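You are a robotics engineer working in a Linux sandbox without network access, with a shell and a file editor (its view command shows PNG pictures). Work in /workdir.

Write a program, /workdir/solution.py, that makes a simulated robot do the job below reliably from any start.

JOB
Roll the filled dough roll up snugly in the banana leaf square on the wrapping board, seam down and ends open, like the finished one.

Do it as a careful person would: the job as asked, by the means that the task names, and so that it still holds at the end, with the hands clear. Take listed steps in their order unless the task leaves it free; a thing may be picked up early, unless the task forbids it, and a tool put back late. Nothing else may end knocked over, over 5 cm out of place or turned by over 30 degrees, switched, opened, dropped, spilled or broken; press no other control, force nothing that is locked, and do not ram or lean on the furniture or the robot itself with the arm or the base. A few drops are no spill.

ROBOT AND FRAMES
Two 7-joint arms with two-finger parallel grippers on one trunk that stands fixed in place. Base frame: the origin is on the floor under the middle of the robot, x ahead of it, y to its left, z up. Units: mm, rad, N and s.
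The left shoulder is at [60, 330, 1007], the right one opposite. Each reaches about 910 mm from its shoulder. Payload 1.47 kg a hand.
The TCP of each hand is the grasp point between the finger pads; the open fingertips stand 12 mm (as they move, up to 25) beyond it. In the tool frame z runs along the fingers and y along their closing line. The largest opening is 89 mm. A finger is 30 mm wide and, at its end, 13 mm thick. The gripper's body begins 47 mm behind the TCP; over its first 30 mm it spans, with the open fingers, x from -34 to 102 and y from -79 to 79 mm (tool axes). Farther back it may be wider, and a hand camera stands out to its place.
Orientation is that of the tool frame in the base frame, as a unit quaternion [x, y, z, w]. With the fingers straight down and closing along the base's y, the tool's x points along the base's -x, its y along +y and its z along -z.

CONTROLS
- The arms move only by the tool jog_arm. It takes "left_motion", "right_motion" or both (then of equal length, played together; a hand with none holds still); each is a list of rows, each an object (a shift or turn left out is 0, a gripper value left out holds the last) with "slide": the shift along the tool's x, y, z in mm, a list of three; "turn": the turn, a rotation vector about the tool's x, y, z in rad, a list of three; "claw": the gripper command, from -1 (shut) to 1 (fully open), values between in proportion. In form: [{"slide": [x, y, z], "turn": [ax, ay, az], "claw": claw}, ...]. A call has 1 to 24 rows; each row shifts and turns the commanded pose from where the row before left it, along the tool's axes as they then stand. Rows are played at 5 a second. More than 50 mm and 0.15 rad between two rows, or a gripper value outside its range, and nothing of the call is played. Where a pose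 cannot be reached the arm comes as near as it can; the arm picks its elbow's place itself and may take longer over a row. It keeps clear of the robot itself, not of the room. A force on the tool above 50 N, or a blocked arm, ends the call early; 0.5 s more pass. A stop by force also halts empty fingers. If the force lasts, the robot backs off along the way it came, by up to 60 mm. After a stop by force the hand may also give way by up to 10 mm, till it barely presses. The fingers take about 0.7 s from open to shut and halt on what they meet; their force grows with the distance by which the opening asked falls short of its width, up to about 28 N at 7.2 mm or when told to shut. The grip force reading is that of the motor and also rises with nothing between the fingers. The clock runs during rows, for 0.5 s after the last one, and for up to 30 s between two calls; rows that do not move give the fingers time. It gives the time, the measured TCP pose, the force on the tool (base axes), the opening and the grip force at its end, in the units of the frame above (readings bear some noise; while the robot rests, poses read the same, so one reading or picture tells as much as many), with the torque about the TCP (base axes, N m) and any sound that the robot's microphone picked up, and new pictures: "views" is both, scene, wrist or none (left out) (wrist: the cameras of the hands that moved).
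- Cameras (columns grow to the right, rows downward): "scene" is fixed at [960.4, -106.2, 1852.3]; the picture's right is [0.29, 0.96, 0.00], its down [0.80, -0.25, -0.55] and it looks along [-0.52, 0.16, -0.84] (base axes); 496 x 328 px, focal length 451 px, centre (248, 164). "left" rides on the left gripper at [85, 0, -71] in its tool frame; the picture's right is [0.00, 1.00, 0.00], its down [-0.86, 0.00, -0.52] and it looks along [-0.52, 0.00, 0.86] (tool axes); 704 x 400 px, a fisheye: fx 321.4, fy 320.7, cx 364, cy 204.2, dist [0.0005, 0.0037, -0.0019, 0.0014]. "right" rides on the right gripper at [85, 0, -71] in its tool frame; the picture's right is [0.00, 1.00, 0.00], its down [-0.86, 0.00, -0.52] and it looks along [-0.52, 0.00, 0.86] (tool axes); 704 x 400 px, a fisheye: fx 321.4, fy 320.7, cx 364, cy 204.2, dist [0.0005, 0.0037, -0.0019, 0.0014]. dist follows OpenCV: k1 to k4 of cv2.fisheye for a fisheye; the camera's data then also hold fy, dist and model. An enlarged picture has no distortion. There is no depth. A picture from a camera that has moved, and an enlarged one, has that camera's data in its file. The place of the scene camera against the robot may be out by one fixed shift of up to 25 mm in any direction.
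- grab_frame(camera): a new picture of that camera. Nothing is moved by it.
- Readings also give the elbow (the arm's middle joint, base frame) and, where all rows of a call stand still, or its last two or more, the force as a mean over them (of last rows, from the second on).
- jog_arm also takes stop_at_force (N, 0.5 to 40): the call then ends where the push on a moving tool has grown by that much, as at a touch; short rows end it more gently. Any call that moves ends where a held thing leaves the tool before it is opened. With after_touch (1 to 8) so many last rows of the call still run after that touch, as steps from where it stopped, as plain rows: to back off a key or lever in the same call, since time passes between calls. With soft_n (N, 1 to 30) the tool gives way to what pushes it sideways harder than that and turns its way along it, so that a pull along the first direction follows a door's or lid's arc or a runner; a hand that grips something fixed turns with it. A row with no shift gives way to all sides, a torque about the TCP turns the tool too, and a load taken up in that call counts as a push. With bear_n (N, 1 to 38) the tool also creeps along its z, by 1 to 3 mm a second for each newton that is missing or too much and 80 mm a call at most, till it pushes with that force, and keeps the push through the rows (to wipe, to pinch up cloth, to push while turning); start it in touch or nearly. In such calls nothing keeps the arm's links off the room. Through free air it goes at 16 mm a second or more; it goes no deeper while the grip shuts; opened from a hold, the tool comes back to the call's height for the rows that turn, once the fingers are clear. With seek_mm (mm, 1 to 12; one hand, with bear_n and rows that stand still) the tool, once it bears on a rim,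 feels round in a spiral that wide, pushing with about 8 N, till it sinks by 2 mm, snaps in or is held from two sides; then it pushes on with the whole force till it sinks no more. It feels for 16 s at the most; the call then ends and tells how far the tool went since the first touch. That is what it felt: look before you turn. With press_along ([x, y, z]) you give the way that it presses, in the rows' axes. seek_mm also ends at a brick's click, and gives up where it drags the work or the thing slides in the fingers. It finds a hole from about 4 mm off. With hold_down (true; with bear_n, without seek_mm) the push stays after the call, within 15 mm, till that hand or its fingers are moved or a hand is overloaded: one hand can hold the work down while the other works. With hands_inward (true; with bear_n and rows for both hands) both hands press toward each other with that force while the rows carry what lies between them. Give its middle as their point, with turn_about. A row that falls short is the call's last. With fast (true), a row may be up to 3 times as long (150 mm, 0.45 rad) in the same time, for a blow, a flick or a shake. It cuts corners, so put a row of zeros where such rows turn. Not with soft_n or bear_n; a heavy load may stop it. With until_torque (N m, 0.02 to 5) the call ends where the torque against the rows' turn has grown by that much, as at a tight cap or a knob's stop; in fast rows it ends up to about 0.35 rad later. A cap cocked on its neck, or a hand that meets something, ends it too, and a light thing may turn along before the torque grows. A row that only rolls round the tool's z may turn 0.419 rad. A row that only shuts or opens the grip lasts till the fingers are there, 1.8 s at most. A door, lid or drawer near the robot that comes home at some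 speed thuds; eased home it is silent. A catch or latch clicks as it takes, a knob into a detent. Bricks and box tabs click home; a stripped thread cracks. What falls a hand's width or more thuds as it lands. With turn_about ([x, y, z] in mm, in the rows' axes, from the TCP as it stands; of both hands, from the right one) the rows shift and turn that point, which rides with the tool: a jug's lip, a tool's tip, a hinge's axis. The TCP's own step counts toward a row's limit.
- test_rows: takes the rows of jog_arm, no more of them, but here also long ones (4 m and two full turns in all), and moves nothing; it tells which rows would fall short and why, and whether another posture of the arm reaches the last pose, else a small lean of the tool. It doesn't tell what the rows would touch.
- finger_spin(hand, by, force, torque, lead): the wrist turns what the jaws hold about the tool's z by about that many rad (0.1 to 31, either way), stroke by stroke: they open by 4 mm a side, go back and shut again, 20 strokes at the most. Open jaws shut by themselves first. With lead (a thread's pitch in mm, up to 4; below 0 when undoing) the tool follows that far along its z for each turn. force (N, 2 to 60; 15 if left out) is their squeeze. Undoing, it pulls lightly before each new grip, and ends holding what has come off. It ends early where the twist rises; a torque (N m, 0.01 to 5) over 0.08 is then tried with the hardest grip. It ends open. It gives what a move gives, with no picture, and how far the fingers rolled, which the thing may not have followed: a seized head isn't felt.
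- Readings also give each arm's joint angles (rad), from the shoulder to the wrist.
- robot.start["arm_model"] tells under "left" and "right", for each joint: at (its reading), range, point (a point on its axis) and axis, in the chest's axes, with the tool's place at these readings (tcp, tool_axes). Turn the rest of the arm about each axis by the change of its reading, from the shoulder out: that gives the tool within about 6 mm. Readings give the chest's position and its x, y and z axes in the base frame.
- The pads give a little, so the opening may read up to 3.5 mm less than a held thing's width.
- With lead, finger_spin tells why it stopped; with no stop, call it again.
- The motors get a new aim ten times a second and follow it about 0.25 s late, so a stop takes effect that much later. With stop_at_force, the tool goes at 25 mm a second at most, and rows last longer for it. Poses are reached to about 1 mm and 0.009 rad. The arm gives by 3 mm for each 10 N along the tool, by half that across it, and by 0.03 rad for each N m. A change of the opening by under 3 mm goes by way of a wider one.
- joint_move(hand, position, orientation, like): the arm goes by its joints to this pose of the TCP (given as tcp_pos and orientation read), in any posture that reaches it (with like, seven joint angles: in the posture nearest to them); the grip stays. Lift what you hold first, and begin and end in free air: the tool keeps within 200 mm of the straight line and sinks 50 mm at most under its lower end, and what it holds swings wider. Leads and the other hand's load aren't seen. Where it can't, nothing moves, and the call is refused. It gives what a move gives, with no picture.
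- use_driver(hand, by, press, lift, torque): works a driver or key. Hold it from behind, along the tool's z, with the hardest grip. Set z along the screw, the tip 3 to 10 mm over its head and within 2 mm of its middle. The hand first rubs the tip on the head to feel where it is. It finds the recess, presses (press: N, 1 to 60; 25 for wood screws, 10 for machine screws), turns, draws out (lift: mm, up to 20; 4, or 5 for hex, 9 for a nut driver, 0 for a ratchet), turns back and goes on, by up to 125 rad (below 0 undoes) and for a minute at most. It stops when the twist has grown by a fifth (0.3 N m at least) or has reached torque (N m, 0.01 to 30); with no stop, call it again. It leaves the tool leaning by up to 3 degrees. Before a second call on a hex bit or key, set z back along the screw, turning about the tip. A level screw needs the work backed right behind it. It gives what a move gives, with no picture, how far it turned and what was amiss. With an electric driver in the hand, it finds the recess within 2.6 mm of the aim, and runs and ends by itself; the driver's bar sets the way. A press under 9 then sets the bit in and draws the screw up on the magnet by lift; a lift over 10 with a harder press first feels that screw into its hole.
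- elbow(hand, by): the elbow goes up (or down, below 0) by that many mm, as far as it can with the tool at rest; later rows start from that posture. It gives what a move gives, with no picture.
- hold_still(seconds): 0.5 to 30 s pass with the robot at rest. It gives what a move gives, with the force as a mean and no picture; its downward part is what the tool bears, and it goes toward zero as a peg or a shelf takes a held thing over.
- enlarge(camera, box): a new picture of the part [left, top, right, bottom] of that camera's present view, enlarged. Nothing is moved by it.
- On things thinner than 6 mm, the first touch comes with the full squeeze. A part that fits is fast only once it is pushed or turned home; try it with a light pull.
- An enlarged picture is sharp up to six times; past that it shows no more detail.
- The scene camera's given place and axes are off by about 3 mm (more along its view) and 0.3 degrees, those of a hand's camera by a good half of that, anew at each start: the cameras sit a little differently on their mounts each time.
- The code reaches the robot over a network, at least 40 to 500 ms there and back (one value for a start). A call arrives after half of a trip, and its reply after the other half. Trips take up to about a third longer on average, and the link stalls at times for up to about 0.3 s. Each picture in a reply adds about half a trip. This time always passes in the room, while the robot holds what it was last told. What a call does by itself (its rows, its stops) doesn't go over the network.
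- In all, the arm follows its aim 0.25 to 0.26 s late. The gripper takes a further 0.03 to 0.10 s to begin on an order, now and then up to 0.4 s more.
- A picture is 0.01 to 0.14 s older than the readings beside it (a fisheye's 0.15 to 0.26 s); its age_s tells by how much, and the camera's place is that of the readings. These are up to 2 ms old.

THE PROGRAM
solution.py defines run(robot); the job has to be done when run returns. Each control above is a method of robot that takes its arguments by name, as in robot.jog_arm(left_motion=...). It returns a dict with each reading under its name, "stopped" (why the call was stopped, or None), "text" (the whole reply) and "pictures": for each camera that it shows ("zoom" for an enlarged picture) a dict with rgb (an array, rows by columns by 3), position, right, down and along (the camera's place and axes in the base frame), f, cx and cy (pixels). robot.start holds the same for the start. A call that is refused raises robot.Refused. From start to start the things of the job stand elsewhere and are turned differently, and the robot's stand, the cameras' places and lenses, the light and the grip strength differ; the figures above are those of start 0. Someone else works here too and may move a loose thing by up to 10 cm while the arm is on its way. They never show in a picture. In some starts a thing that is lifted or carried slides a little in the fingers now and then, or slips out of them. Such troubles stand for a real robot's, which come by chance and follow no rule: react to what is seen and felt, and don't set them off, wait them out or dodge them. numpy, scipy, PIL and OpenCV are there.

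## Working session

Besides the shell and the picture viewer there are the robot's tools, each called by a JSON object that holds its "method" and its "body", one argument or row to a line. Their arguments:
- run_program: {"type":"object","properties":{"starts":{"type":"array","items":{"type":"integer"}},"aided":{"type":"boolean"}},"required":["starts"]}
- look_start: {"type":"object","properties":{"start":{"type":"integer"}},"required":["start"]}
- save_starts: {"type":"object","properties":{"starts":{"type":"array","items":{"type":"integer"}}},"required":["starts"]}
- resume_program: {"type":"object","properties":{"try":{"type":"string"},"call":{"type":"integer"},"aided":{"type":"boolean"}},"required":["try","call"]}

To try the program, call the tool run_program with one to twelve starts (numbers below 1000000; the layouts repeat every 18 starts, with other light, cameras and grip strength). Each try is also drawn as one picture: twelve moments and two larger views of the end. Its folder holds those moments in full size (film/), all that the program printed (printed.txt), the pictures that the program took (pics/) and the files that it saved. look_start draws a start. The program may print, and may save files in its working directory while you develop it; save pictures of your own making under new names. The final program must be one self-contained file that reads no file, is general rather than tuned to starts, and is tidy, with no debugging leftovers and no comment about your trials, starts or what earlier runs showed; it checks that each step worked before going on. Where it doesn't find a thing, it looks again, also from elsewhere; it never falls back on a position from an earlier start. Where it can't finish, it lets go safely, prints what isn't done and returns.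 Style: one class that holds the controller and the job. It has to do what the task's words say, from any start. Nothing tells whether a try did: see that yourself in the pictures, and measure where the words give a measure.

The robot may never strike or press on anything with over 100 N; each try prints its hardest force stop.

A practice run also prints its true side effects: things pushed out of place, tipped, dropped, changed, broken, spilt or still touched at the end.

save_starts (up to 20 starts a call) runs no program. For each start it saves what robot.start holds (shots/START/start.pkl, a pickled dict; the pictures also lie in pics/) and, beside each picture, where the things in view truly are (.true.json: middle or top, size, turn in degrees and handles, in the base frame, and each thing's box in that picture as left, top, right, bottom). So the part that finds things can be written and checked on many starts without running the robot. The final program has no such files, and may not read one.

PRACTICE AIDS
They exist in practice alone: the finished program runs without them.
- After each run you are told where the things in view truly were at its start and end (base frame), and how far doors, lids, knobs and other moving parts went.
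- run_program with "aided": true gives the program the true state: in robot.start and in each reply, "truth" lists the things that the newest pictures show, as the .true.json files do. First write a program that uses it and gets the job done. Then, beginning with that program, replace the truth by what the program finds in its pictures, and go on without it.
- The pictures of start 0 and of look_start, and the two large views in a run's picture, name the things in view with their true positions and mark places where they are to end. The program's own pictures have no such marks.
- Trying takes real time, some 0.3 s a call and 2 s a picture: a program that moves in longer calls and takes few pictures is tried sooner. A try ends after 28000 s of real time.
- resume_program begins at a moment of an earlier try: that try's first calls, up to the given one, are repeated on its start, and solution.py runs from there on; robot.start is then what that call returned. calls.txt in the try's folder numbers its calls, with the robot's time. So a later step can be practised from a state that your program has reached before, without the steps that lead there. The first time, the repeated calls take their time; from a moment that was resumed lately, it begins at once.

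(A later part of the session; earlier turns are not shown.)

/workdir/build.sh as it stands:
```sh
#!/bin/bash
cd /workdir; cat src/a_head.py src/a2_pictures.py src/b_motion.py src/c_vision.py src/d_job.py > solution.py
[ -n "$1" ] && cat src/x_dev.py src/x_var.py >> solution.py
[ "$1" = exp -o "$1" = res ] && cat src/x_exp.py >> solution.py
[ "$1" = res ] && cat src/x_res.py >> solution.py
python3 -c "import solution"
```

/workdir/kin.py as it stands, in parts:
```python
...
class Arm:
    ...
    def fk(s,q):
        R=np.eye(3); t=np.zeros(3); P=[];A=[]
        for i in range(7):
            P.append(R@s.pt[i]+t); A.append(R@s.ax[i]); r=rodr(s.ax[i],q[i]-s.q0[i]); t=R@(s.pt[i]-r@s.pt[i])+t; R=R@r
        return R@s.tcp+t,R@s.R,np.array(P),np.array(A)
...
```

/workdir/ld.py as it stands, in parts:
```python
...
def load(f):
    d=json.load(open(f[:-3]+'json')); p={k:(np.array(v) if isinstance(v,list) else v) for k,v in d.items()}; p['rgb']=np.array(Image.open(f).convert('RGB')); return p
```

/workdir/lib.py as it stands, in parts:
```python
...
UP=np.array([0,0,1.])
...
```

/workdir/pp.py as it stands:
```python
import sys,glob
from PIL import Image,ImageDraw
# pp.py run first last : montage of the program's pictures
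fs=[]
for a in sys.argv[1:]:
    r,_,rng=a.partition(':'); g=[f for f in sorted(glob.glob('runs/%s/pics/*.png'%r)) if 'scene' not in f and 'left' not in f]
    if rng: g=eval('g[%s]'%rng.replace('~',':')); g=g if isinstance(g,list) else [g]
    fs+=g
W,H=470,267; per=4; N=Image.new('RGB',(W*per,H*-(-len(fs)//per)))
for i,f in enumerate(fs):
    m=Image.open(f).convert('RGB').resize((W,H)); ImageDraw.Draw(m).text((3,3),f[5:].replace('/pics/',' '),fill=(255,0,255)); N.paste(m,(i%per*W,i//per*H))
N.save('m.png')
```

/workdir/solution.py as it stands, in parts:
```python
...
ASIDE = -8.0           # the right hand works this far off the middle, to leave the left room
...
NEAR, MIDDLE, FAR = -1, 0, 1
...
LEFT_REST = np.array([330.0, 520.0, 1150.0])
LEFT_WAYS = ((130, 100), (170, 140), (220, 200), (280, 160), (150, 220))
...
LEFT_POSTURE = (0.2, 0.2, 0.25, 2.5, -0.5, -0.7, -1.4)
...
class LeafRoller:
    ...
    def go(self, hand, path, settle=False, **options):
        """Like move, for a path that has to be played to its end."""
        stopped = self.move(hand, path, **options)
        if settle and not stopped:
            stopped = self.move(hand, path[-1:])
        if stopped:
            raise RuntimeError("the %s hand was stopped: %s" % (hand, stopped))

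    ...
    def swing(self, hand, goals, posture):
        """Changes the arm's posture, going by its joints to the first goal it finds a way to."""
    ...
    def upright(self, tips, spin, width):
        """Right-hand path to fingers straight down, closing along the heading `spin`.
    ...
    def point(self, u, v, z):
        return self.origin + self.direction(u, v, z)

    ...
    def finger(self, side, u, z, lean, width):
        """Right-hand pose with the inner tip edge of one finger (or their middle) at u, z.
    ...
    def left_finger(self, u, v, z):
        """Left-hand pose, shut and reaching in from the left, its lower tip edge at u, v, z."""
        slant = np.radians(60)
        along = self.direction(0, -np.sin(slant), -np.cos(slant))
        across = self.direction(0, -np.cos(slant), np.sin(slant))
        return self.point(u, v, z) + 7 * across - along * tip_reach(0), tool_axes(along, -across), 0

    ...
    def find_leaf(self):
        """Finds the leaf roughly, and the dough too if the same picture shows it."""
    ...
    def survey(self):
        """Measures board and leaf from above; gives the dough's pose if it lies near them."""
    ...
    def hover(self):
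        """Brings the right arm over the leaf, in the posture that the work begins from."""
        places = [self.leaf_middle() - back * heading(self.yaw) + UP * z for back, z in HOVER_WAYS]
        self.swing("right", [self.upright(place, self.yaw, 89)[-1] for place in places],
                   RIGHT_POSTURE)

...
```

View /workdir/m.png

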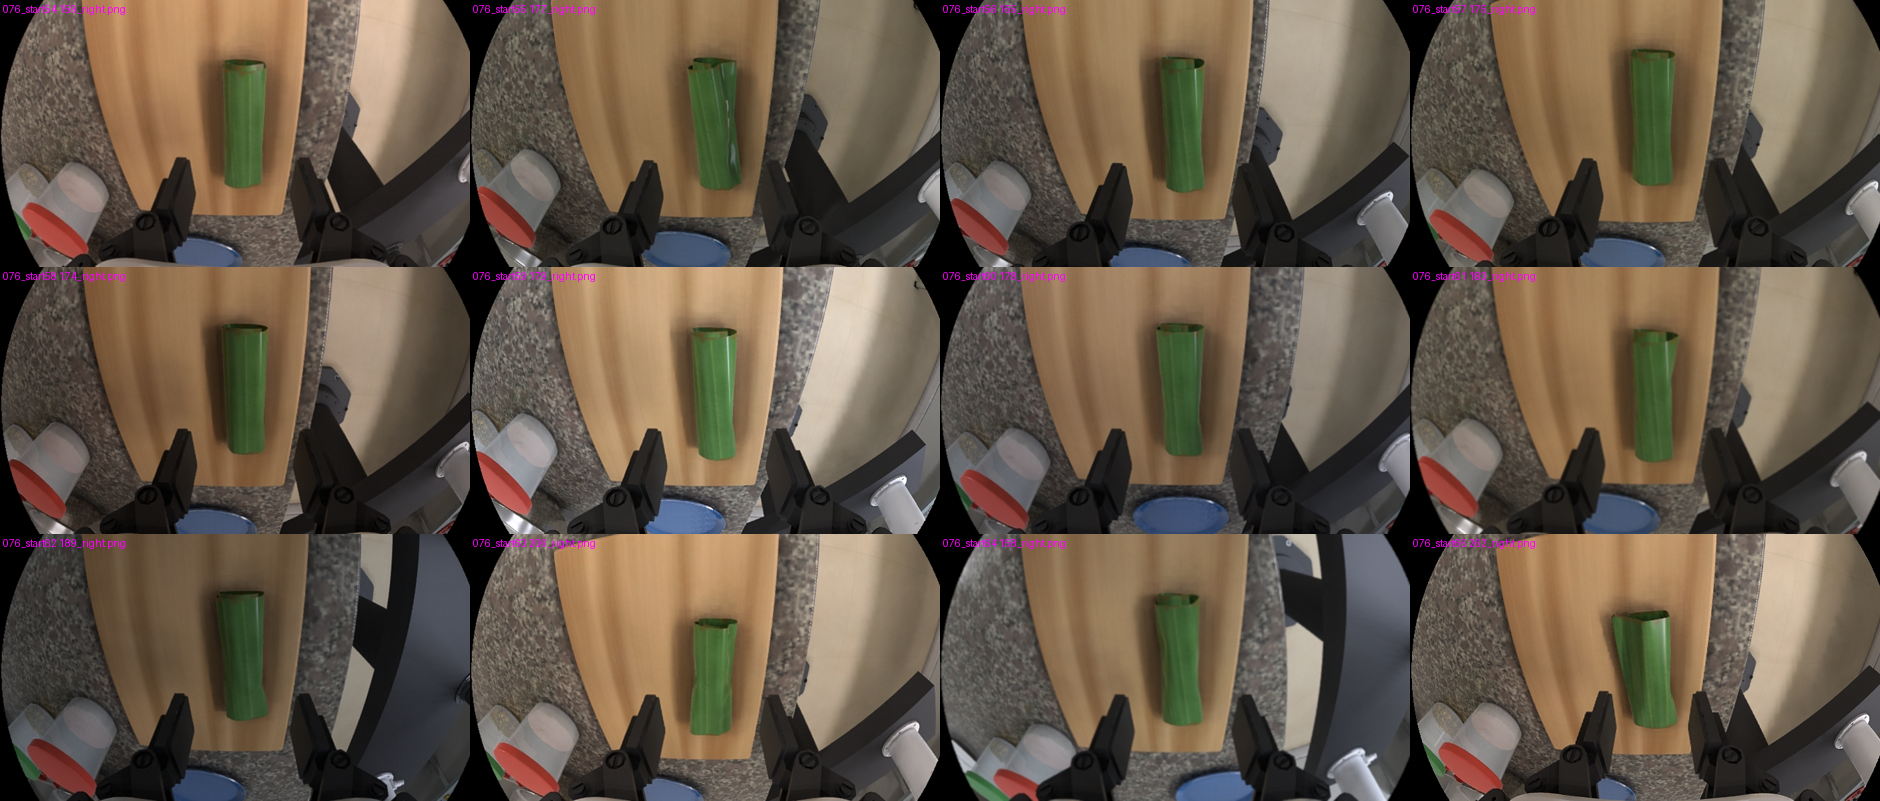

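View /workdir/runs/076_start64/film.png

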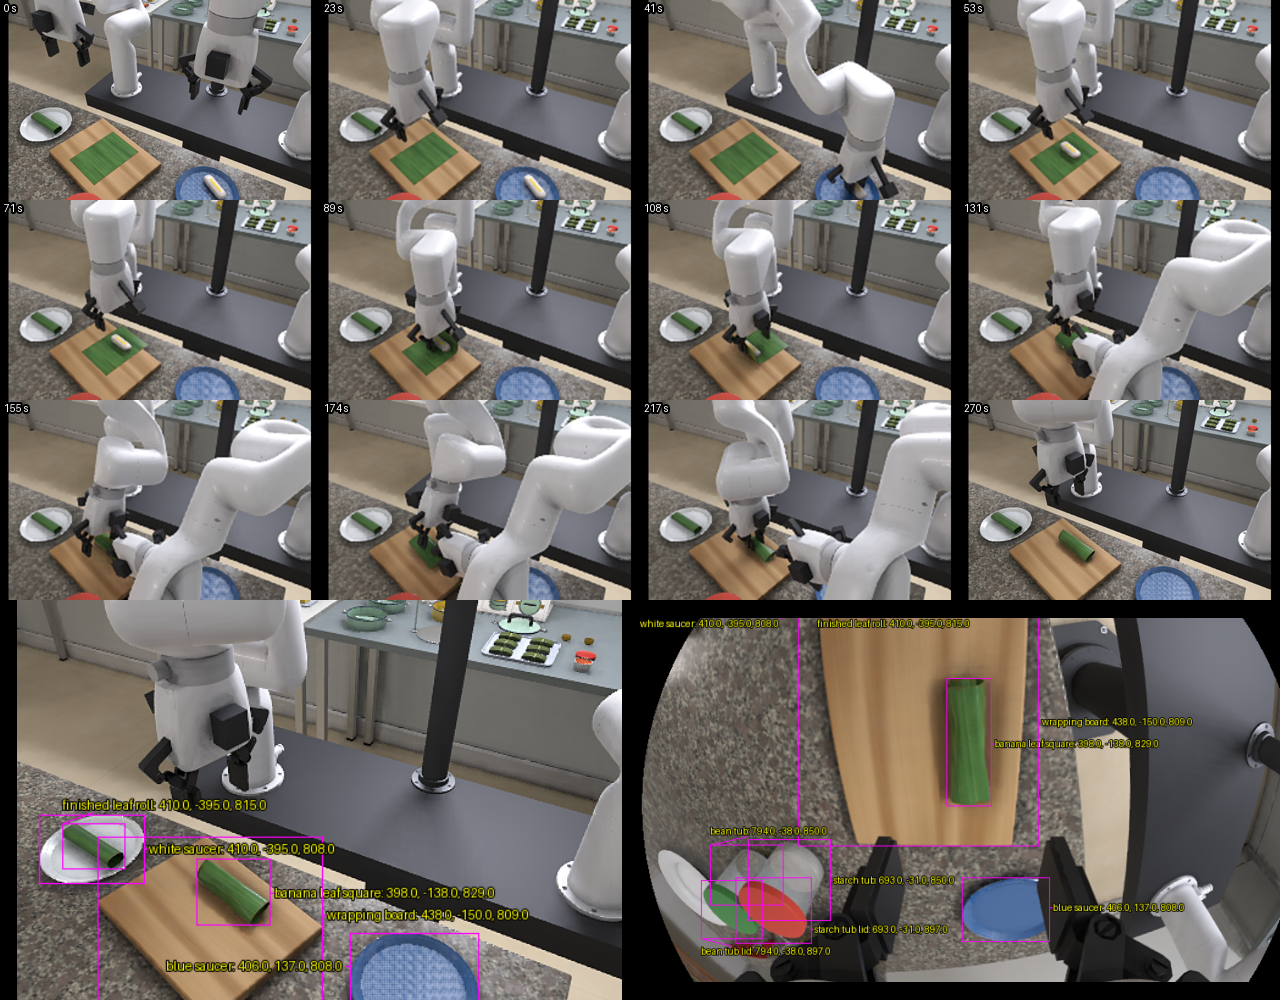

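```bash
cd /workdir; cat kin.py; cat km.py | head -40; python3 - <<'E'
from PIL import Image
import glob
N=Image.new('RGB',(1800,1200))
fs=sorted(glob.glob('runs/076_start55/pics/*right.png'))[-6:]
for i,f in enumerate(fs):
    im=Image.open(f).convert('RGB').crop((230,50,530,350)).resize((600,600),Image.LANCZOS); N.paste(im,(i%3*600,i//3*600))
N.save('m.png')
E
```

```text
import numpy as np, pickle, json
from scipy.spatial.transform import Rotation as Rot
from lib import frame,unit,UP,tip
def rodr(a,t):
    K=np.array([[0,-a[2],a[1]],[a[2],0,-a[0]],[-a[1],a[0],0]]); return np.eye(3)+np.sin(t)*K+(1-np.cos(t))*K@K
class Arm:
    def __init__(s,st,h):
        m=st['arm_model'][h]; s.q0=np.array(m['at']); s.rng=np.array(m['range']); c=np.array(st['chest position'])
        s.pt=np.array(m['point'])+c; s.ax=np.array([unit(a) for a in m['axis']]); s.tcp=np.array(m['tcp'])+c; s.R=np.array(m['tool_axes']).T
    def fk(s,q):
        R=np.eye(3); t=np.zeros(3); P=[];A=[]
        for i in range(7):
            P.append(R@s.pt[i]+t); A.append(R@s.ax[i]); r=rodr(s.ax[i],q[i]-s.q0[i]); t=R@(s.pt[i]-r@s.pt[i])+t; R=R@r
        return R@s.tcp+t,R@s.R,np.array(P),np.array(A)
    def ik(s,p,R,q=None,n=80):
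        q=(s.q0 if q is None else q).copy()
        for _ in range(n):
            x,X,P,A=s.fk(q); e=np.r_[p-x,200*Rot.from_matrix(R@X.T).as_rotvec()]
            if np.linalg.norm(e)<.3: break
            J=np.vstack([np.cross(A,x-P).T,200*A.T]); d=J.T@np.linalg.solve(J@J.T+100*np.eye(6),e)
            q=q+d*min(1,.3/np.abs(d).max()); q[:6]=np.clip(q[:6],s.rng[:6,0],s.rng[:6,1])
        return q,np.linalg.norm(e)
def layout(s):
    th={}
    for c in ['scene','left','right']:
        for t in json.load(open(f'shots/{s}/pics/000_{c}.true.json'))['things']: th[t['name']]=t
    c=np.array(th['banana leaf square']['corners']); u=max([c[1]-c[0],c[2]-c[1]],key=np.linalg.norm); u=unit(u)*np.sign(u[0])
    return th,c.mean(0)-75*u,u,np.cross(UP,u),pickle.load(open(f'shots/{s}/start.pkl','rb'))
if __name__=='__main__':
    for s in range(18):
        th,o,u,v,st=layout(s); out='%2d '%s
        for h in ('right','left'):
            a=Arm(st,h)
            for psi in ((0,) if h=='right' else (0,25)):
              for uu in (0,50,90):
                ok=[]
                for sg in (1,-1):
                    q=None; last=None
                    for t in ([-30,-25,-20,-15,-10,-5]+list(range(0,65,5)) if sg>0 else range(0,-65,-5)):
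                        T=Rot.from_rotvec(v*np.radians(t)).as_matrix()@Rot.from_rotvec(-u*np.radians(psi)).as_matrix()
                        R=T@frame(-UP,u); q,e=a.ik(o+uu*u+UP*10-R[:,2]*25,R,q)
                        if e<1 and q[3]>0.55: last=t
                        elif last is not None: break
                    ok.append(last)
                out+=' %s%d/%d:%s..%s'%(h[0],psi,uu,ok[1],ok[0])
              out+=' |'
        print(out, 'tub',np.round([(np.array(th['starch tub lid']['centre'])-o)@x for x in (u,v)]))
import sys,glob,pickle,os
from PIL import Image,ImageDraw
run=sys.argv[1]; pat=sys.argv[2] if len(sys.argv)>2 else 'k*.pkl'; cols=int(sys.argv[3]) if len(sys.argv)>3 else 3; w=int(sys.argv[4]) if len(sys.argv)>4 else 520
fs=sorted(sum([glob.glob(r+'/'+p) for r in glob.glob(run) for p in pat.split(',')],[])); ims=[]
for f in fs:
    i=Image.fromarray(pickle.load(open(f,'rb'))['pic']['rgb']); i=i.resize((w,int(i.height*w/i.width)),Image.LANCZOS); ImageDraw.Draw(i).text((3,3),f.split('runs/')[-1][:-4],fill=(255,0,255)); ims.append(i)
h=max(i.height for i in ims); rows=(len(ims)+cols-1)//cols
M=Image.new('RGB',(w*cols,h*rows))
for k,i in enumerate(ims): M.paste(i,((k%cols)*w,(k//cols)*h))
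M.save('/workdir/m.png'); print(len(ims))
```

View /workdir/m.png

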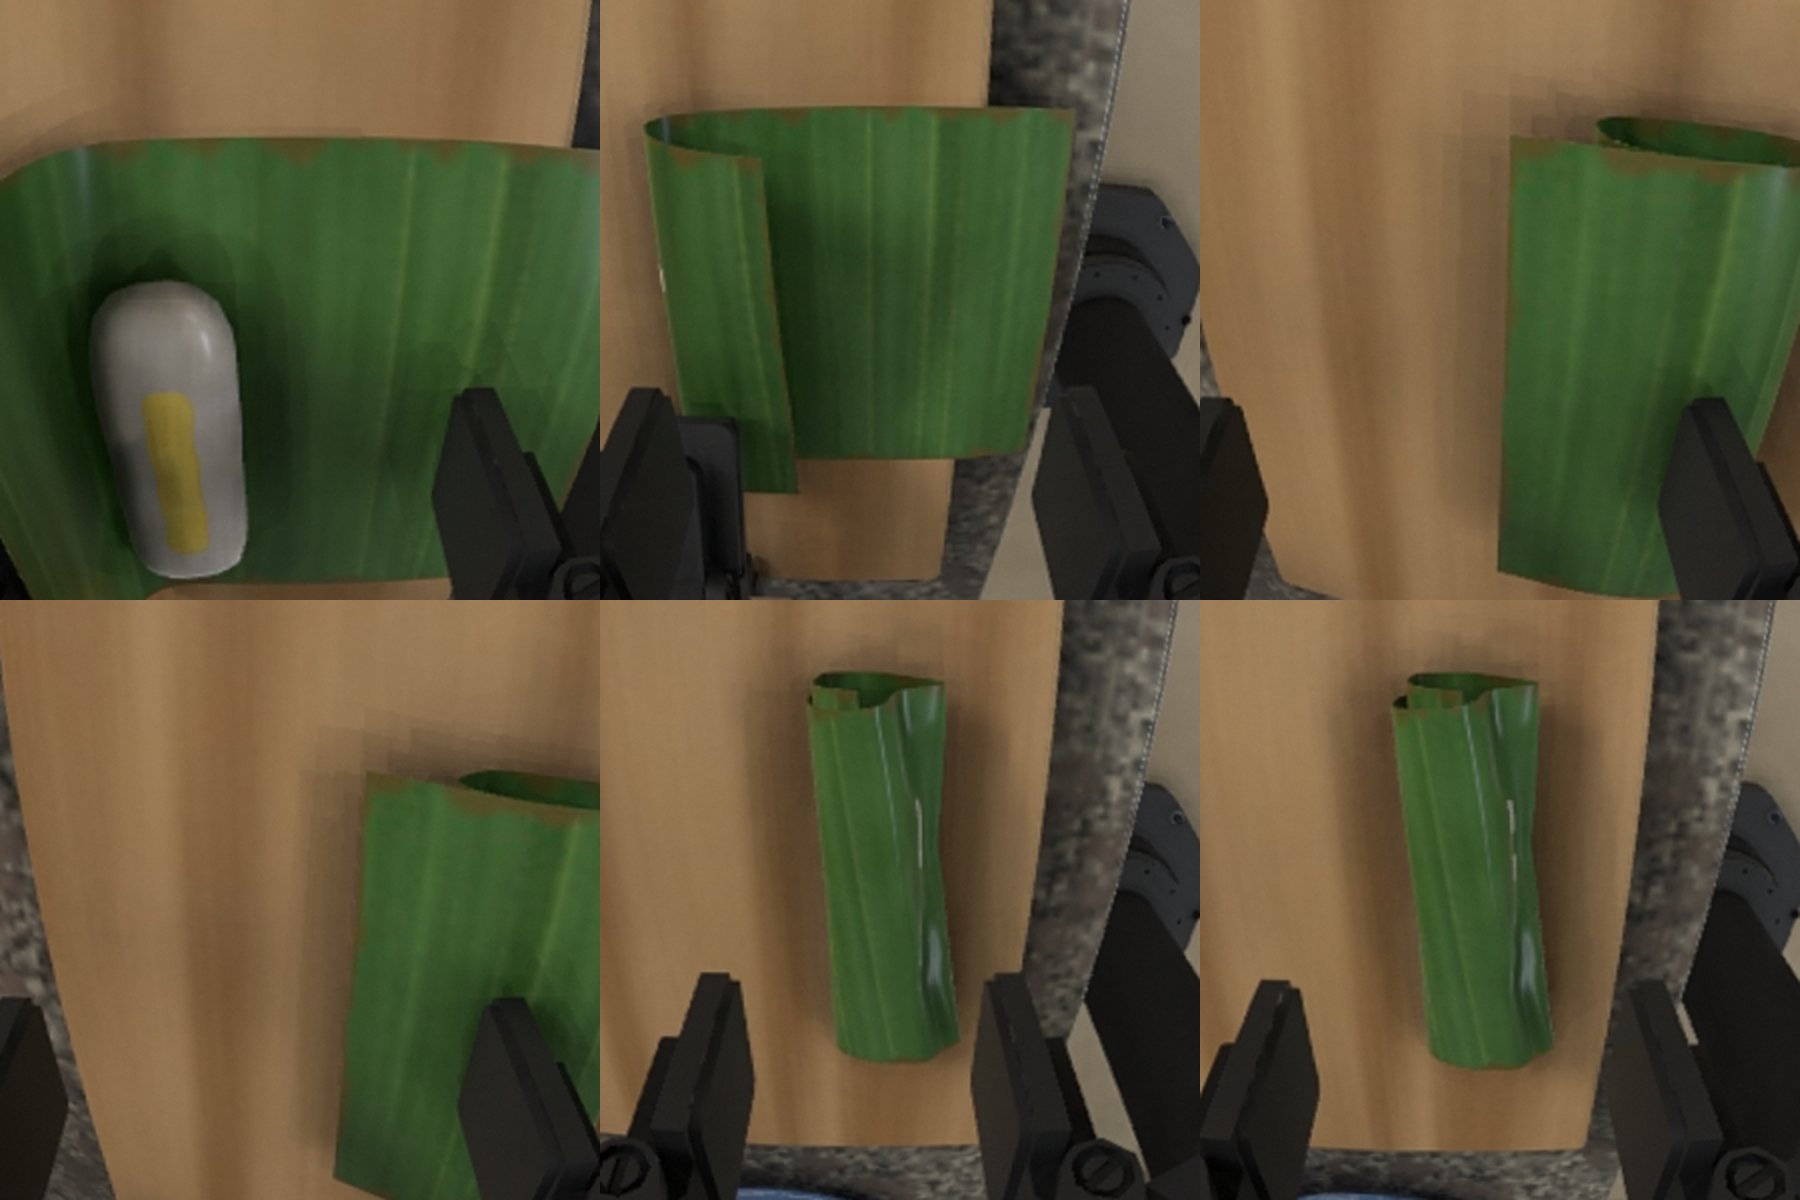

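```bash
cd /workdir; cat > src/x_swing.py <<'E'
import pickle
class T(LeafRoller):
    def tub(self):
        r=self.robot.grab_frame(camera='scene'); t={t['name']:t for t in r['truth']}.get('starch tub lid')
        return t and np.round(t['centre'][:2])
    def q(self): return np.round(self.last['left_joint angles'],2).tolist()
    def work(self):
        self.go("left", [(LEFT_REST, self.rest_axes, 0)]); self.rest_posture=self.last['left_joint angles']
        self.find_leaf(); self.hover(); self.survey(); log=dict(origin=self.origin,yaw=self.yaw,start={k:v for k,v in self.robot.start.items() if k!='pictures'},q=[self.q()])
        self.go('right',self.upright(self.point(72,0,60),self.yaw-np.pi,70)); self.turned=True; self.aside=ASIDE
        self.go('right',[self.finger(FAR,67,30,0,70)]); print('rest',self.q(),self.tub())
        for v,z in ((200,280),(260,240),(150,260),(220,200)):
            try: self.swing('left',[self.left_finger(82,v,z)],LEFT_POSTURE)
            except RuntimeError as e: print('  no',v,z,e); continue
            log['q'].append(self.q()); print('in',v,z,self.q()); break
        self.go('left',[self.left_finger(82,130,100)],step=25,wait=0); log['q'].append(self.q())
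        self.go('left',[self.left_finger(82,19,45)],step=15); print('work',self.q(),np.round(self.last['left_elbow']),self.tub())
        self.go('left',[self.left_finger(72,130,100),self.left_finger(72,v,z)],step=30); log['q'].append(self.q())
        try: self.swing("left", [(LEFT_REST, self.rest_axes, 0)], self.rest_posture)
        except RuntimeError as e: print('  no way back')
        log['q'].append(self.q())
        for v,z in LEFT_WAYS:
            try: self.swing('left',[self.left_finger(82,v,z)],LEFT_POSTURE)
            except RuntimeError as e: continue
            log['q'].append(self.q()); break
        self.go('left',[self.left_finger(82,130,100)],step=25,wait=0)
        self.go('left',[self.left_finger(82,19,45)],step=15); print('old ',v,z,self.q(),np.round(self.last['left_elbow']),self.tub())
        pickle.dump(log,open('log.pkl','wb'))
def run(robot): T(robot).work()
E
./build.sh; cat src/x_swing.py >> solution.py; python3 -c "import solution"
```

```text
(no output)
```

{"method": "run_program", "body": {
  "starts": [64,10,8,62,1,2,3,12,15],
  "aided": true
}}

```text
start 64: the program ran to its end; ended at 43 s after 20 calls; force stops 0; side effects: none; picture: runs/077_start64/film.png
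truly, at the start (base frame, mm): banana leaf square middle [435.0, -150.0, 818.0]; filled dough roll middle [384.0, 150.0, 813.0], turned 57.0 degrees; blue saucer middle [406.0, 137.0, 808.0], turned 89.0 degrees; wrapping board middle [438.0, -150.0, 809.0], turned -106.0 degrees; finished leaf roll middle [410.0, -395.0, 815.0], turned -98.0 degrees; white saucer middle [410.0, -395.0, 808.0], turned 90.0 degrees; starch tub lid middle [630.0, -50.0, 897.0], turned 90.0 degrees; starch tub middle [630.0, -50.0, 850.0], turned 90.0 degrees; steel mixing bowl middle [720.0, 150.0, 845.0], turned 90.0 degrees
truly, at the end (base frame, mm): banana leaf square middle [435.0, -150.0, 818.0]; filled dough roll middle [384.0, 150.0, 813.0], turned 57.0 degrees; wrapping board middle [438.0, -150.0, 809.0], turned -106.0 degrees; starch tub lid middle [630.0, -50.0, 897.0], turned 90.0 degrees; starch tub middle [630.0, -50.0, 850.0], turned 90.0 degrees; blue saucer middle [406.0, 137.0, 808.0], turned 89.0 degrees; finished leaf roll middle [410.0, -395.0, 815.0], turned -98.0 degrees; white saucer middle [410.0, -395.0, 808.0], turned 90.0 degrees; bean tub lid middle [780.0, -35.0, 897.0], turned 90.0 degrees; bean tub middle [780.0, -35.0, 850.0], turned 90.0 degrees; steel mixing bowl middle [720.0, 150.0, 845.0], turned 90.0 degrees
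rest [1.03, -1.03, -0.75, 1.87, -0.71, 2.04, -2.92] [630. -50.]
in 200 280 [2.04, -1.06, -1.32, 1.91, -0.07, 1.08, -2.76]
work [2.52, -1.31, -1.78, 2.13, -0.49, 0.41, -2.7] [ 324.  454. 1074.] [630. -50.]
old  130 100 [0.65, 0.88, -0.32, 1.56, -1.66, -1.26, -0.76] [ 276.  188. 1156.] [630. -50.]

start 10: the program ran to its end; ended at 42 s after 20 calls; force stops 0; side effects: none; picture: runs/077_start10/film.png
truly, at the start (base frame, mm): banana leaf square middle [435.0, -150.0, 818.0]; filled dough roll middle [384.0, 150.0, 813.0], turned 57.0 degrees; wrapping board middle [438.0, -150.0, 809.0], turned -106.0 degrees; blue saucer middle [406.0, 137.0, 808.0], turned 89.0 degrees; finished leaf roll middle [410.0, -395.0, 815.0], turned -98.0 degrees; starch tub lid middle [630.0, -50.0, 897.0], turned 90.0 degrees; white saucer middle [410.0, -395.0, 808.0], turned 90.0 degrees; starch tub middle [630.0, -50.0, 850.0], turned 90.0 degrees
truly, at the end (base frame, mm): banana leaf square middle [435.0, -150.0, 818.0]; filled dough roll middle [384.0, 150.0, 813.0], turned 57.0 degrees; wrapping board middle [438.0, -150.0, 809.0], turned -106.0 degrees; starch tub lid middle [630.0, -50.0, 897.0], turned 90.0 degrees; starch tub middle [630.0, -50.0, 850.0], turned 90.0 degrees; blue saucer middle [406.0, 137.0, 808.0], turned 89.0 degrees; finished leaf roll middle [410.0, -395.0, 815.0], turned -98.0 degrees; white saucer middle [410.0, -395.0, 808.0], turned 90.0 degrees; bean tub lid middle [780.0, -35.0, 897.0], turned 90.0 degrees; bean tub middle [780.0, -35.0, 850.0], turned 90.0 degrees; steel mixing bowl middle [720.0, 150.0, 845.0], turned 90.0 degrees
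rest [1.07, -1.06, -0.74, 1.87, -0.74, 2.06, -2.9] [630. -50.]
in 200 280 [2.04, -1.06, -1.32, 1.92, -0.06, 1.08, -2.78]
work [2.52, -1.31, -1.77, 2.12, -0.49, 0.42, -2.69] [ 322.  455. 1072.] [630. -50.]
old  130 100 [0.65, 0.88, -0.32, 1.54, -1.66, -1.28, -0.75] [ 276.  185. 1155.] [630. -50.]

start 8: the program ran to its end; ended at 47 s after 20 calls; force stops 0; side effects: none; picture: runs/077_start8/film.png
truly, at the start (base frame, mm): banana leaf square middle [445.0, -141.0, 818.0]; filled dough roll middle [481.0, 163.0, 813.0], turned -176.0 degrees; wrapping board middle [448.0, -142.0, 809.0], turned -94.0 degrees; blue saucer middle [494.0, 120.0, 808.0], turned 111.0 degrees; finished leaf roll middle [410.0, -395.0, 815.0], turned -98.0 degrees; white saucer middle [410.0, -395.0, 808.0], turned 90.0 degrees; starch tub lid middle [630.0, -50.0, 897.0], turned 90.0 degrees; starch tub middle [630.0, -50.0, 850.0], turned 90.0 degrees
truly, at the end (base frame, mm): banana leaf square middle [445.0, -141.0, 818.0]; filled dough roll middle [481.0, 163.0, 813.0], turned -176.0 degrees; wrapping board middle [448.0, -142.0, 809.0], turned -94.0 degrees; starch tub lid middle [630.0, -50.0, 897.0], turned 90.0 degrees; starch tub middle [630.0, -50.0, 850.0], turned 90.0 degrees; blue saucer middle [494.0, 120.0, 808.0], turned 111.0 degrees; finished leaf roll middle [410.0, -395.0, 815.0], turned -98.0 degrees; white saucer middle [410.0, -395.0, 808.0], turned 90.0 degrees; bean tub lid middle [780.0, -35.0, 897.0], turned 90.0 degrees; bean tub middle [780.0, -35.0, 850.0], turned 90.0 degrees; steel mixing bowl middle [720.0, 150.0, 845.0], turned 90.0 degrees
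rest [1.08, -1.06, -0.74, 1.86, -0.74, 2.07, -2.89] [630. -50.]
in 200 280 [1.75, -1.08, -1.14, 2.25, -0.1, 0.82, -2.59]
work [2.52, -1.1, -1.84, 2.31, -0.29, 0.06, -2.68] [ 306.  443. 1123.] [630. -50.]
old  130 100 [-0.68, 1.41, 1.34, 2.2, -1.13, 0.27, -2.08] [ 319.  473. 1044.] [630. -50.]

start 62: the program ran to its end; ended at 49 s after 20 calls; force stops 0; side effects: none; picture: runs/077_start62/film.png
truly, at the start (base frame, mm): banana leaf square middle [445.0, -141.0, 818.0]; filled dough roll middle [481.0, 163.0, 813.0], turned -176.0 degrees; wrapping board middle [448.0, -142.0, 809.0], turned -94.0 degrees; blue saucer middle [494.0, 120.0, 808.0], turned 111.0 degrees; starch tub lid middle [630.0, -50.0, 897.0], turned 90.0 degrees; finished leaf roll middle [410.0, -395.0, 815.0], turned -98.0 degrees; white saucer middle [410.0, -395.0, 808.0], turned 90.0 degrees; starch tub middle [630.0, -50.0, 850.0], turned 90.0 degrees; steel mixing bowl middle [720.0, 150.0, 845.0], turned 90.0 degrees
truly, at the end (base frame, mm): banana leaf square middle [445.0, -141.0, 818.0]; filled dough roll middle [481.0, 163.0, 813.0], turned -176.0 degrees; wrapping board middle [448.0, -142.0, 809.0], turned -94.0 degrees; starch tub lid middle [630.0, -50.0, 897.0], turned 90.0 degrees; starch tub middle [630.0, -50.0, 850.0], turned 90.0 degrees; blue saucer middle [494.0, 120.0, 808.0], turned 111.0 degrees; finished leaf roll middle [410.0, -395.0, 815.0], turned -98.0 degrees; white saucer middle [410.0, -395.0, 808.0], turned 90.0 degrees; bean tub lid middle [780.0, -35.0, 897.0], turned 90.0 degrees; bean tub middle [780.0, -35.0, 850.0], turned 90.0 degrees; steel mixing bowl middle [720.0, 150.0, 845.0], turned 90.0 degrees
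rest [1.04, -1.04, -0.75, 1.87, -0.72, 2.04, -2.92] [630. -50.]
in 200 280 [1.76, -1.08, -1.15, 2.24, -0.1, 0.83, -2.6]
work [2.52, -1.11, -1.84, 2.31, -0.27, 0.06, -2.71] [ 310.  445. 1123.] [630. -50.]
old  130 100 [-0.69, 1.42, 1.35, 2.2, -1.13, 0.29, -2.07] [ 320.  476. 1038.] [630. -50.]

start 1: the program ran to its end; ended at 46 s after 21 calls; force stops 0; side effects: none; picture: runs/077_start1/film.png
truly, at the start (base frame, mm): banana leaf square middle [646.0, 17.0, 818.0]; filled dough roll middle [462.0, 147.0, 813.0], turned 34.0 degrees; blue saucer middle [463.0, 186.0, 808.0], turned 139.0 degrees; wrapping board middle [648.0, 19.0, 809.0], turned -41.0 degrees; starch tub lid middle [728.0, 233.0, 897.0], turned 135.0 degrees; steel mixing bowl middle [651.0, 438.0, 845.0], turned 135.0 degrees; starch tub middle [728.0, 233.0, 850.0], turned 135.0 degrees; finished leaf roll middle [817.0, -166.0, 815.0], turned -53.0 degrees; white saucer middle [817.0, -166.0, 808.0], turned 135.0 degrees
truly, at the end (base frame, mm): banana leaf square middle [646.0, 17.0, 818.0]; filled dough roll middle [462.0, 147.0, 813.0], turned 34.0 degrees; wrapping board middle [648.0, 19.0, 809.0], turned -41.0 degrees; blue saucer middle [463.0, 186.0, 808.0], turned 139.0 degrees; starch tub lid middle [728.0, 233.0, 897.0], turned 135.0 degrees; starch tub middle [728.0, 233.0, 850.0], turned 135.0 degrees; finished leaf roll middle [817.0, -166.0, 815.0], turned -53.0 degrees; white saucer middle [817.0, -166.0, 808.0], turned 135.0 degrees; bean tub lid middle [824.0, 350.0, 897.0], turned 135.0 degrees; bean tub middle [824.0, 350.0, 850.0], turned 135.0 degrees; steel mixing bowl middle [651.0, 438.0, 845.0], turned 135.0 degrees
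rest [1.08, -1.07, -0.74, 1.86, -0.74, 2.07, -2.89] [728. 233.]
in 200 280 [0.8, -0.73, -0.4, 2.68, 0.39, 0.16, -2.3]
work [2.62, -0.87, -2.01, 2.29, 0.27, -0.62, -2.59] [ 291.  407. 1179.] [728. 233.]
old  130 100 [0.16, 0.53, 0.16, 2.26, -0.51, -0.69, -1.45] [ 248.  290. 1234.] [728. 233.]

start 2: the program ran to its end; ended at 48 s after 20 calls; force stops 0; side effects: none; picture: runs/077_start2/film.png
truly, at the start (base frame, mm): banana leaf square middle [638.0, -140.0, 818.0]; filled dough roll middle [450.0, 54.0, 813.0], turned -1.0 degrees; blue saucer middle [448.0, 83.0, 808.0], turned 145.0 degrees; wrapping board middle [640.0, -138.0, 809.0], turned -45.0 degrees; starch tub lid middle [728.0, 92.0, 897.0], turned 135.0 degrees; steel mixing bowl middle [651.0, 297.0, 845.0], turned 135.0 degrees
truly, at the end (base frame, mm): banana leaf square middle [638.0, -140.0, 818.0]; filled dough roll middle [450.0, 54.0, 813.0], turned -1.0 degrees; wrapping board middle [640.0, -138.0, 809.0], turned -45.0 degrees; starch tub lid middle [728.0, 92.0, 897.0], turned 135.0 degrees; starch tub middle [728.0, 92.0, 850.0], turned 135.0 degrees; finished leaf roll middle [817.0, -308.0, 815.0], turned -53.0 degrees; white saucer middle [817.0, -308.0, 808.0], turned 135.0 degrees; blue saucer middle [448.0, 83.0, 808.0], turned 145.0 degrees; bean tub lid middle [824.0, 209.0, 897.0], turned 135.0 degrees; bean tub middle [824.0, 209.0, 850.0], turned 135.0 degrees; steel mixing bowl middle [651.0, 297.0, 845.0], turned 135.0 degrees
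rest [1.07, -1.07, -0.74, 1.87, -0.74, 2.06, -2.9] [728.  92.]
in 200 280 [1.05, -0.4, -0.36, 2.52, 0.19, -0.04, -1.91]
work [3.06, -1.07, -1.96, 1.89, 0.66, -0.71, -2.98] [ 330.  300. 1129.] [728.  92.]
old  130 100 [0.52, 0.67, 0.13, 1.99, -0.18, -0.56, -1.56] [ 251.  217. 1204.] [728.  92.]

start 3: the program ran to its end; ended at 44 s after 20 calls; force stops 0; side effects: none; picture: runs/077_start3/film.png
truly, at the start (base frame, mm): banana leaf square middle [662.0, -61.0, 818.0]; filled dough roll middle [514.0, 119.0, 813.0], turned 112.0 degrees; blue saucer middle [489.0, 130.0, 808.0], turned 115.0 degrees; wrapping board middle [664.0, -59.0, 809.0], turned -44.0 degrees; starch tub lid middle [728.0, 163.0, 897.0], turned 135.0 degrees
truly, at the end (base frame, mm): banana leaf square middle [662.0, -61.0, 818.0]; filled dough roll middle [514.0, 119.0, 813.0], turned 112.0 degrees; wrapping board middle [664.0, -59.0, 809.0], turned -44.0 degrees; starch tub lid middle [728.0, 163.0, 897.0], turned 135.0 degrees; starch tub middle [728.0, 163.0, 850.0], turned 135.0 degrees; blue saucer middle [489.0, 130.0, 808.0], turned 115.0 degrees; finished leaf roll middle [817.0, -237.0, 815.0], turned -53.0 degrees; white saucer middle [817.0, -237.0, 808.0], turned 135.0 degrees; bean tub lid middle [824.0, 279.0, 897.0], turned 135.0 degrees; bean tub middle [824.0, 279.0, 850.0], turned 135.0 degrees; steel mixing bowl middle [651.0, 368.0, 845.0], turned 135.0 degrees
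rest [1.09, -1.08, -0.74, 1.87, -0.74, 2.08, -2.88] [728. 163.]
in 200 280 [1.09, -0.55, -0.57, 2.56, 0.1, 0.03, -2.0]
work [2.97, -0.82, -2.25, 2.08, 0.23, -0.56, -2.4] [ 300.  332. 1183.] [728. 163.]
old  130 100 [0.3, 0.63, 0.17, 2.06, -0.42, -0.58, -1.46] [ 259.  259. 1212.] [728. 163.]

start 12: the program ran to its end; ended at 45 s after 20 calls; force stops 0; side effects: none; picture: runs/077_start12/film.png
truly, at the start (base frame, mm): banana leaf square middle [590.0, -64.0, 818.0]; filled dough roll middle [419.0, 151.0, 813.0], turned -136.0 degrees; steel mixing bowl middle [580.0, 368.0, 845.0], turned 135.0 degrees; starch tub lid middle [658.0, 163.0, 897.0], turned 135.0 degrees; starch tub middle [658.0, 163.0, 850.0], turned 135.0 degrees; blue saucer middle [388.0, 143.0, 808.0], turned 127.0 degrees; bean tub lid middle [753.0, 279.0, 897.0], turned 135.0 degrees; bean tub middle [753.0, 279.0, 850.0], turned 135.0 degrees; soup spoon middle [725.0, 456.0, 809.0], turned 139.0 degrees; wrapping board middle [592.0, -61.0, 809.0], turned -43.0 degrees
truly, at the end (base frame, mm): banana leaf square middle [590.0, -64.0, 818.0]; filled dough roll middle [419.0, 151.0, 813.0], turned -136.0 degrees; wrapping board middle [592.0, -61.0, 809.0], turned -43.0 degrees; starch tub lid middle [658.0, 163.0, 897.0], turned 135.0 degrees; starch tub middle [658.0, 163.0, 850.0], turned 135.0 degrees; finished leaf roll middle [746.0, -237.0, 815.0], turned -53.0 degrees; white saucer middle [746.0, -237.0, 808.0], turned 135.0 degrees; blue saucer middle [388.0, 143.0, 808.0], turned 127.0 degrees; bean tub lid middle [753.0, 279.0, 897.0], turned 135.0 degrees; bean tub middle [753.0, 279.0, 850.0], turned 135.0 degrees; steel mixing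 bowl middle [580.0, 368.0, 845.0], turned 135.0 degrees
rest [1.13, -1.11, -0.73, 1.86, -0.77, 2.12, -2.85] [658. 163.]
in 200 280 [0.77, -0.73, -0.13, 2.74, 0.35, 0.09, -2.04]
work [2.98, -0.72, -2.22, 2.32, 0.26, -0.74, -2.3] [ 279.  324. 1205.] [658. 163.]
old  130 100 [0.48, 0.5, 0.1, 2.32, -0.22, -0.72, -1.53] [ 224.  240. 1240.] [658. 163.]

start 15: the program ran to its end; ended at 42 s after 20 calls; force stops 0; side effects: none; picture: runs/077_start15/film.png
truly, at the start (base frame, mm): banana leaf square middle [614.0, -174.0, 818.0]; filled dough roll middle [342.0, 28.0, 808.0], turned 63.0 degrees; starch tub lid middle [693.0, 57.0, 897.0], turned 135.0 degrees; blue saucer middle [435.0, 4.0, 808.0], turned 135.0 degrees; starch tub middle [693.0, 57.0, 850.0], turned 135.0 degrees; steel mixing bowl middle [615.0, 262.0, 845.0], turned 135.0 degrees; wrapping board middle [616.0, -172.0, 809.0], turned -42.0 degrees; bean tub lid middle [788.0, 173.0, 897.0], turned 135.0 degrees
truly, at the end (base frame, mm): banana leaf square middle [614.0, -174.0, 818.0]; filled dough roll middle [342.0, 28.0, 808.0], turned 63.0 degrees; wrapping board middle [616.0, -172.0, 809.0], turned -42.0 degrees; blue saucer middle [435.0, 4.0, 808.0], turned 135.0 degrees; finished leaf roll middle [781.0, -343.0, 815.0], turned -53.0 degrees; white saucer middle [781.0, -343.0, 808.0], turned 135.0 degrees; starch tub lid middle [693.0, 57.0, 897.0], turned 135.0 degrees; starch tub middle [693.0, 57.0, 850.0], turned 135.0 degrees; bean tub lid middle [788.0, 173.0, 897.0], turned 135.0 degrees; bean tub middle [788.0, 173.0, 850.0], turned 135.0 degrees; steel mixing bowl middle [615.0, 262.0, 845.0], turned 135.0 degrees
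rest [0.83, -0.89, -0.75, 1.9, -0.6, 1.91, -3.07] [693.  57.]
in 200 280 [0.67, -0.34, 0.08, 2.5, -0.06, -0.07, -1.48]
work [0.57, 0.71, 0.3, 1.94, 0.29, -0.56, -1.95] [ 243.  193. 1200.] [693.  57.]
old  130 100 [0.75, 0.68, 0.02, 1.95, 0.07, -0.54, -1.62] [ 221.  176. 1201.] [693.  57.]
```

```bash
cd /workdir; cat > sw.py <<'E'
import pickle,glob,numpy as np
from kin import Arm
from lib import UP
TUB={64:(630,-50),10:(630,-50),8:(630,-50),62:(630,-50),1:(728,233),2:(728,92),3:(728,163),12:(658,163),15:(693,57)}
def clear(a,q0,q1,tub):
    best=(1e9,); low=1e9
    for s in np.linspace(0,1,101):
        x,R,P,A=a.fk(q0+(q1-q0)*s)
        parts={'tip':(x+R[:,2]*15,12),'cam':(x+R@[85,0,-80],28),'body':(x-R[:,2]*90,55),'body2':(x-R[:,2]*170,45),'wrist':(P[5],55),'j7':(P[6],50),'fore':((P[3]+P[5])/2,50),'elbow':(P[3],60)}
        for k,(p,r) in parts.items():
            d=np.hypot(max(np.hypot(p[0]-tub[0],p[1]-tub[1])-55,0),max(p[2]-902,0))-r
            if d<best[0]: best=(round(d),k,round(s,2))
            low=min(low,p[2]-r)
    return best,round(low)
if __name__=='__main__':
  for n,tub in TUB.items():
    L=pickle.load(open('runs/077_start%d/log.pkl'%n,'rb')); a=Arm(L['start'],'left'); q=np.array(L['q'])
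    print(n,'high in',clear(a,q[0],q[1],tub),'out',clear(a,q[3],q[4],tub),'| old in',clear(a,q[4],q[5],tub),q[4],q[5])
  print(a.rng.T)
E
python3 sw.py; python3 pp.py 076_start64:-7~; sed -n 58,70p runs/076_start64/calls.txt | tr '\n' ';'
```

```text
64 high in ((230, 'tip', np.float64(1.0)), 1098) out ((237, 'tip', np.float64(0.0)), 1066) | old in ((72, 'tip', np.float64(0.93)), 918) [ 1.05 -1.04 -0.75  1.87 -0.72  2.05 -2.91] [ 0.58  0.8  -0.51  1.58 -1.74 -1.51 -0.77]
10 high in ((230, 'tip', np.float64(1.0)), 1096) out ((238, 'tip', np.float64(0.0)), 1064) | old in ((72, 'tip', np.float64(0.93)), 918) [ 1.05 -1.04 -0.75  1.86 -0.72  2.05 -2.91] [ 0.58  0.8  -0.51  1.58 -1.74 -1.51 -0.78]
8 high in ((254, 'tip', np.float64(1.0)), 1096) out ((255, 'tip', np.float64(0.0)), 1093) | old in ((125, 'body', np.float64(0.96)), 665) [ 1.07 -1.07 -0.74  1.86 -0.73  2.07 -2.89] [-1.09  1.5   1.56  2.38 -0.95  0.56 -2.25]
62 high in ((252, 'tip', np.float64(1.0)), 1094) out ((256, 'tip', np.float64(0.0)), 1090) | old in ((126, 'body', np.float64(0.96)), 662) [ 1.04 -1.03 -0.75  1.87 -0.71  2.04 -2.92] [-1.09  1.5   1.56  2.38 -0.95  0.58 -2.26]
1 high in ((279, 'tip', np.float64(1.0)), 1097) out ((288, 'tip', np.float64(0.0)), 1102) | old in ((127, 'tip', np.float64(0.83)), 917) [ 1.06 -1.05 -0.74  1.87 -0.73  2.06 -2.9 ] [ 0.06  0.16  0.07  2.61 -0.78 -0.75 -1.28]
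2 high in ((278, 'tip', np.float64(1.0)), 1094) out ((289, 'tip', np.float64(0.0)), 1099) | old in ((151, 'tip', np.float64(0.82)), 913) [ 1.04 -1.04 -0.74  1.87 -0.72  2.04 -2.92] [ 0.41  0.29  0.16  2.44 -0.29 -0.63 -1.48]
3 high in ((267, 'tip', np.float64(1.0)), 1102) out ((270, 'tip', np.float64(0.0)), 1098) | old in ((124, 'tip', np.float64(0.86)), 919) [ 1.06 -1.05 -0.74  1.86 -0.73  2.06 -2.9 ] [ 0.14  0.26  0.18  2.46 -0.62 -0.66 -1.33]
12 high in ((272, 'tip', np.float64(1.0)), 1100) out ((276, 'tip', np.float64(0.0)), 1096) | old in ((141, 'tip', np.float64(0.82)), 916) [ 1.11 -1.1  -0.73  1.86 -0.76  2.09 -2.87] [ 0.39  0.09  0.08  2.73 -0.36 -0.74 -1.45]
15 high in ((270, 'tip', np.float64(0.8)), 1098) out ((283, 'tip', np.float64(0.16)), 1097) | old in ((147, 'tip', np.float64(0.78)), 920) [ 0.84 -0.9  -0.75  1.9  -0.6   1.92 -3.06] [ 0.75  0.29  0.04  2.41  0.09 -0.61 -1.63]
[[-3.05433 -2.02458 -3.05433 -0.05236 -3.05433 -1.65806 -3.05433]
 [ 3.05433  2.05949  3.05433  3.15905  3.05433  3.10669  3.05433]]
58 108.2 s jog_arm;59 109.5 s jog_arm;60 110.8 s jog_arm;61 112.2 s jog_arm;62 113.5 s jog_arm;63 115.1 s jog_arm;64 120.0 s joint_move;65 120.9 s jog_arm;66 123.5 s jog_arm;67 124.6 s jog_arm;68 126.4 s jog_arm;69 127.9 s jog_arm;70 128.9 s jog_arm;
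```

View /workdir/m.png

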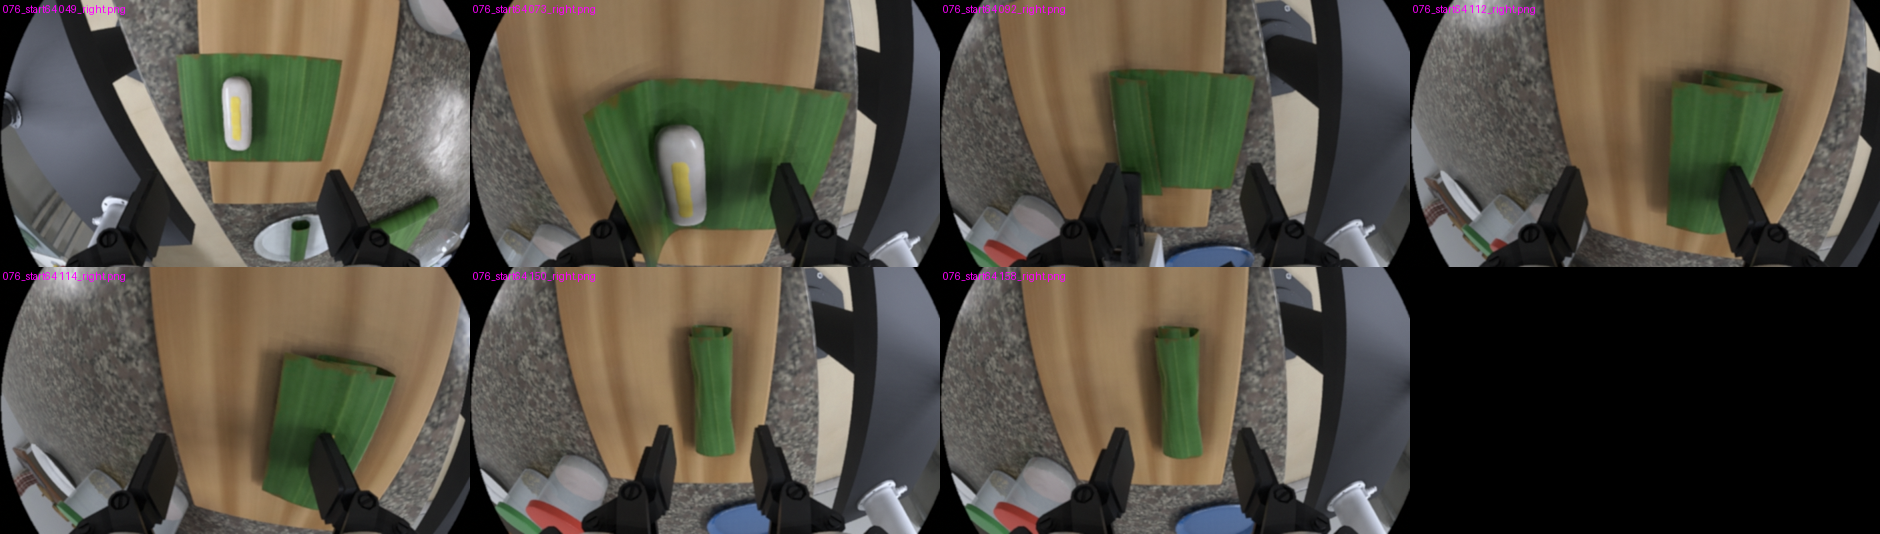

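```bash
cd /workdir; python3 - <<'E'
p='src/x_swing.py'; s=open(p).read()
a=s.index("        for v,z in ((200,280)"); b=s.index("        pickle.dump")
s=s[:a]+'''        for w in ((250,130,240),(200,130,200),(300,130,260),(220,190,220),(82,200,280)):
            try: self.swing('left',[self.left_finger(*w)],LEFT_POSTURE)
            except RuntimeError as e: print('  no',w,e); continue
            log['q'].append(self.q()); print('in',w,self.q()); break
        self.go('left',[self.left_finger(82,130,100)],step=25,wait=0); log['q'].append(self.q())
        self.go('left',[self.left_finger(82,19,45)],step=15); print('work',self.q(),np.round(self.last['left_elbow']),self.tub())
        self.go('left',[self.left_finger(84,64,30),self.left_finger(97,95,50),self.left_finger(72,80,60),self.left_finger(72,27,30),self.left_finger(72,130,100),self.left_finger(51,27,45),self.left_finger(51,27,30)],step=15); print('work',self.q(),np.round(self.last['left_elbow']))
        self.go('left',[self.left_finger(72,130,100),self.left_finger(*w)],step=30); log['q'].append(self.q())
        try: self.swing("left", [(LEFT_REST, self.rest_axes, 0)], self.rest_posture)
        except RuntimeError as e: print('  no way back')
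'''+s[b:]
open(p,'w').write(s)
E
./build.sh; cat src/x_swing.py >> solution.py; python3 -c "import solution"
```

```text
(no output)
```

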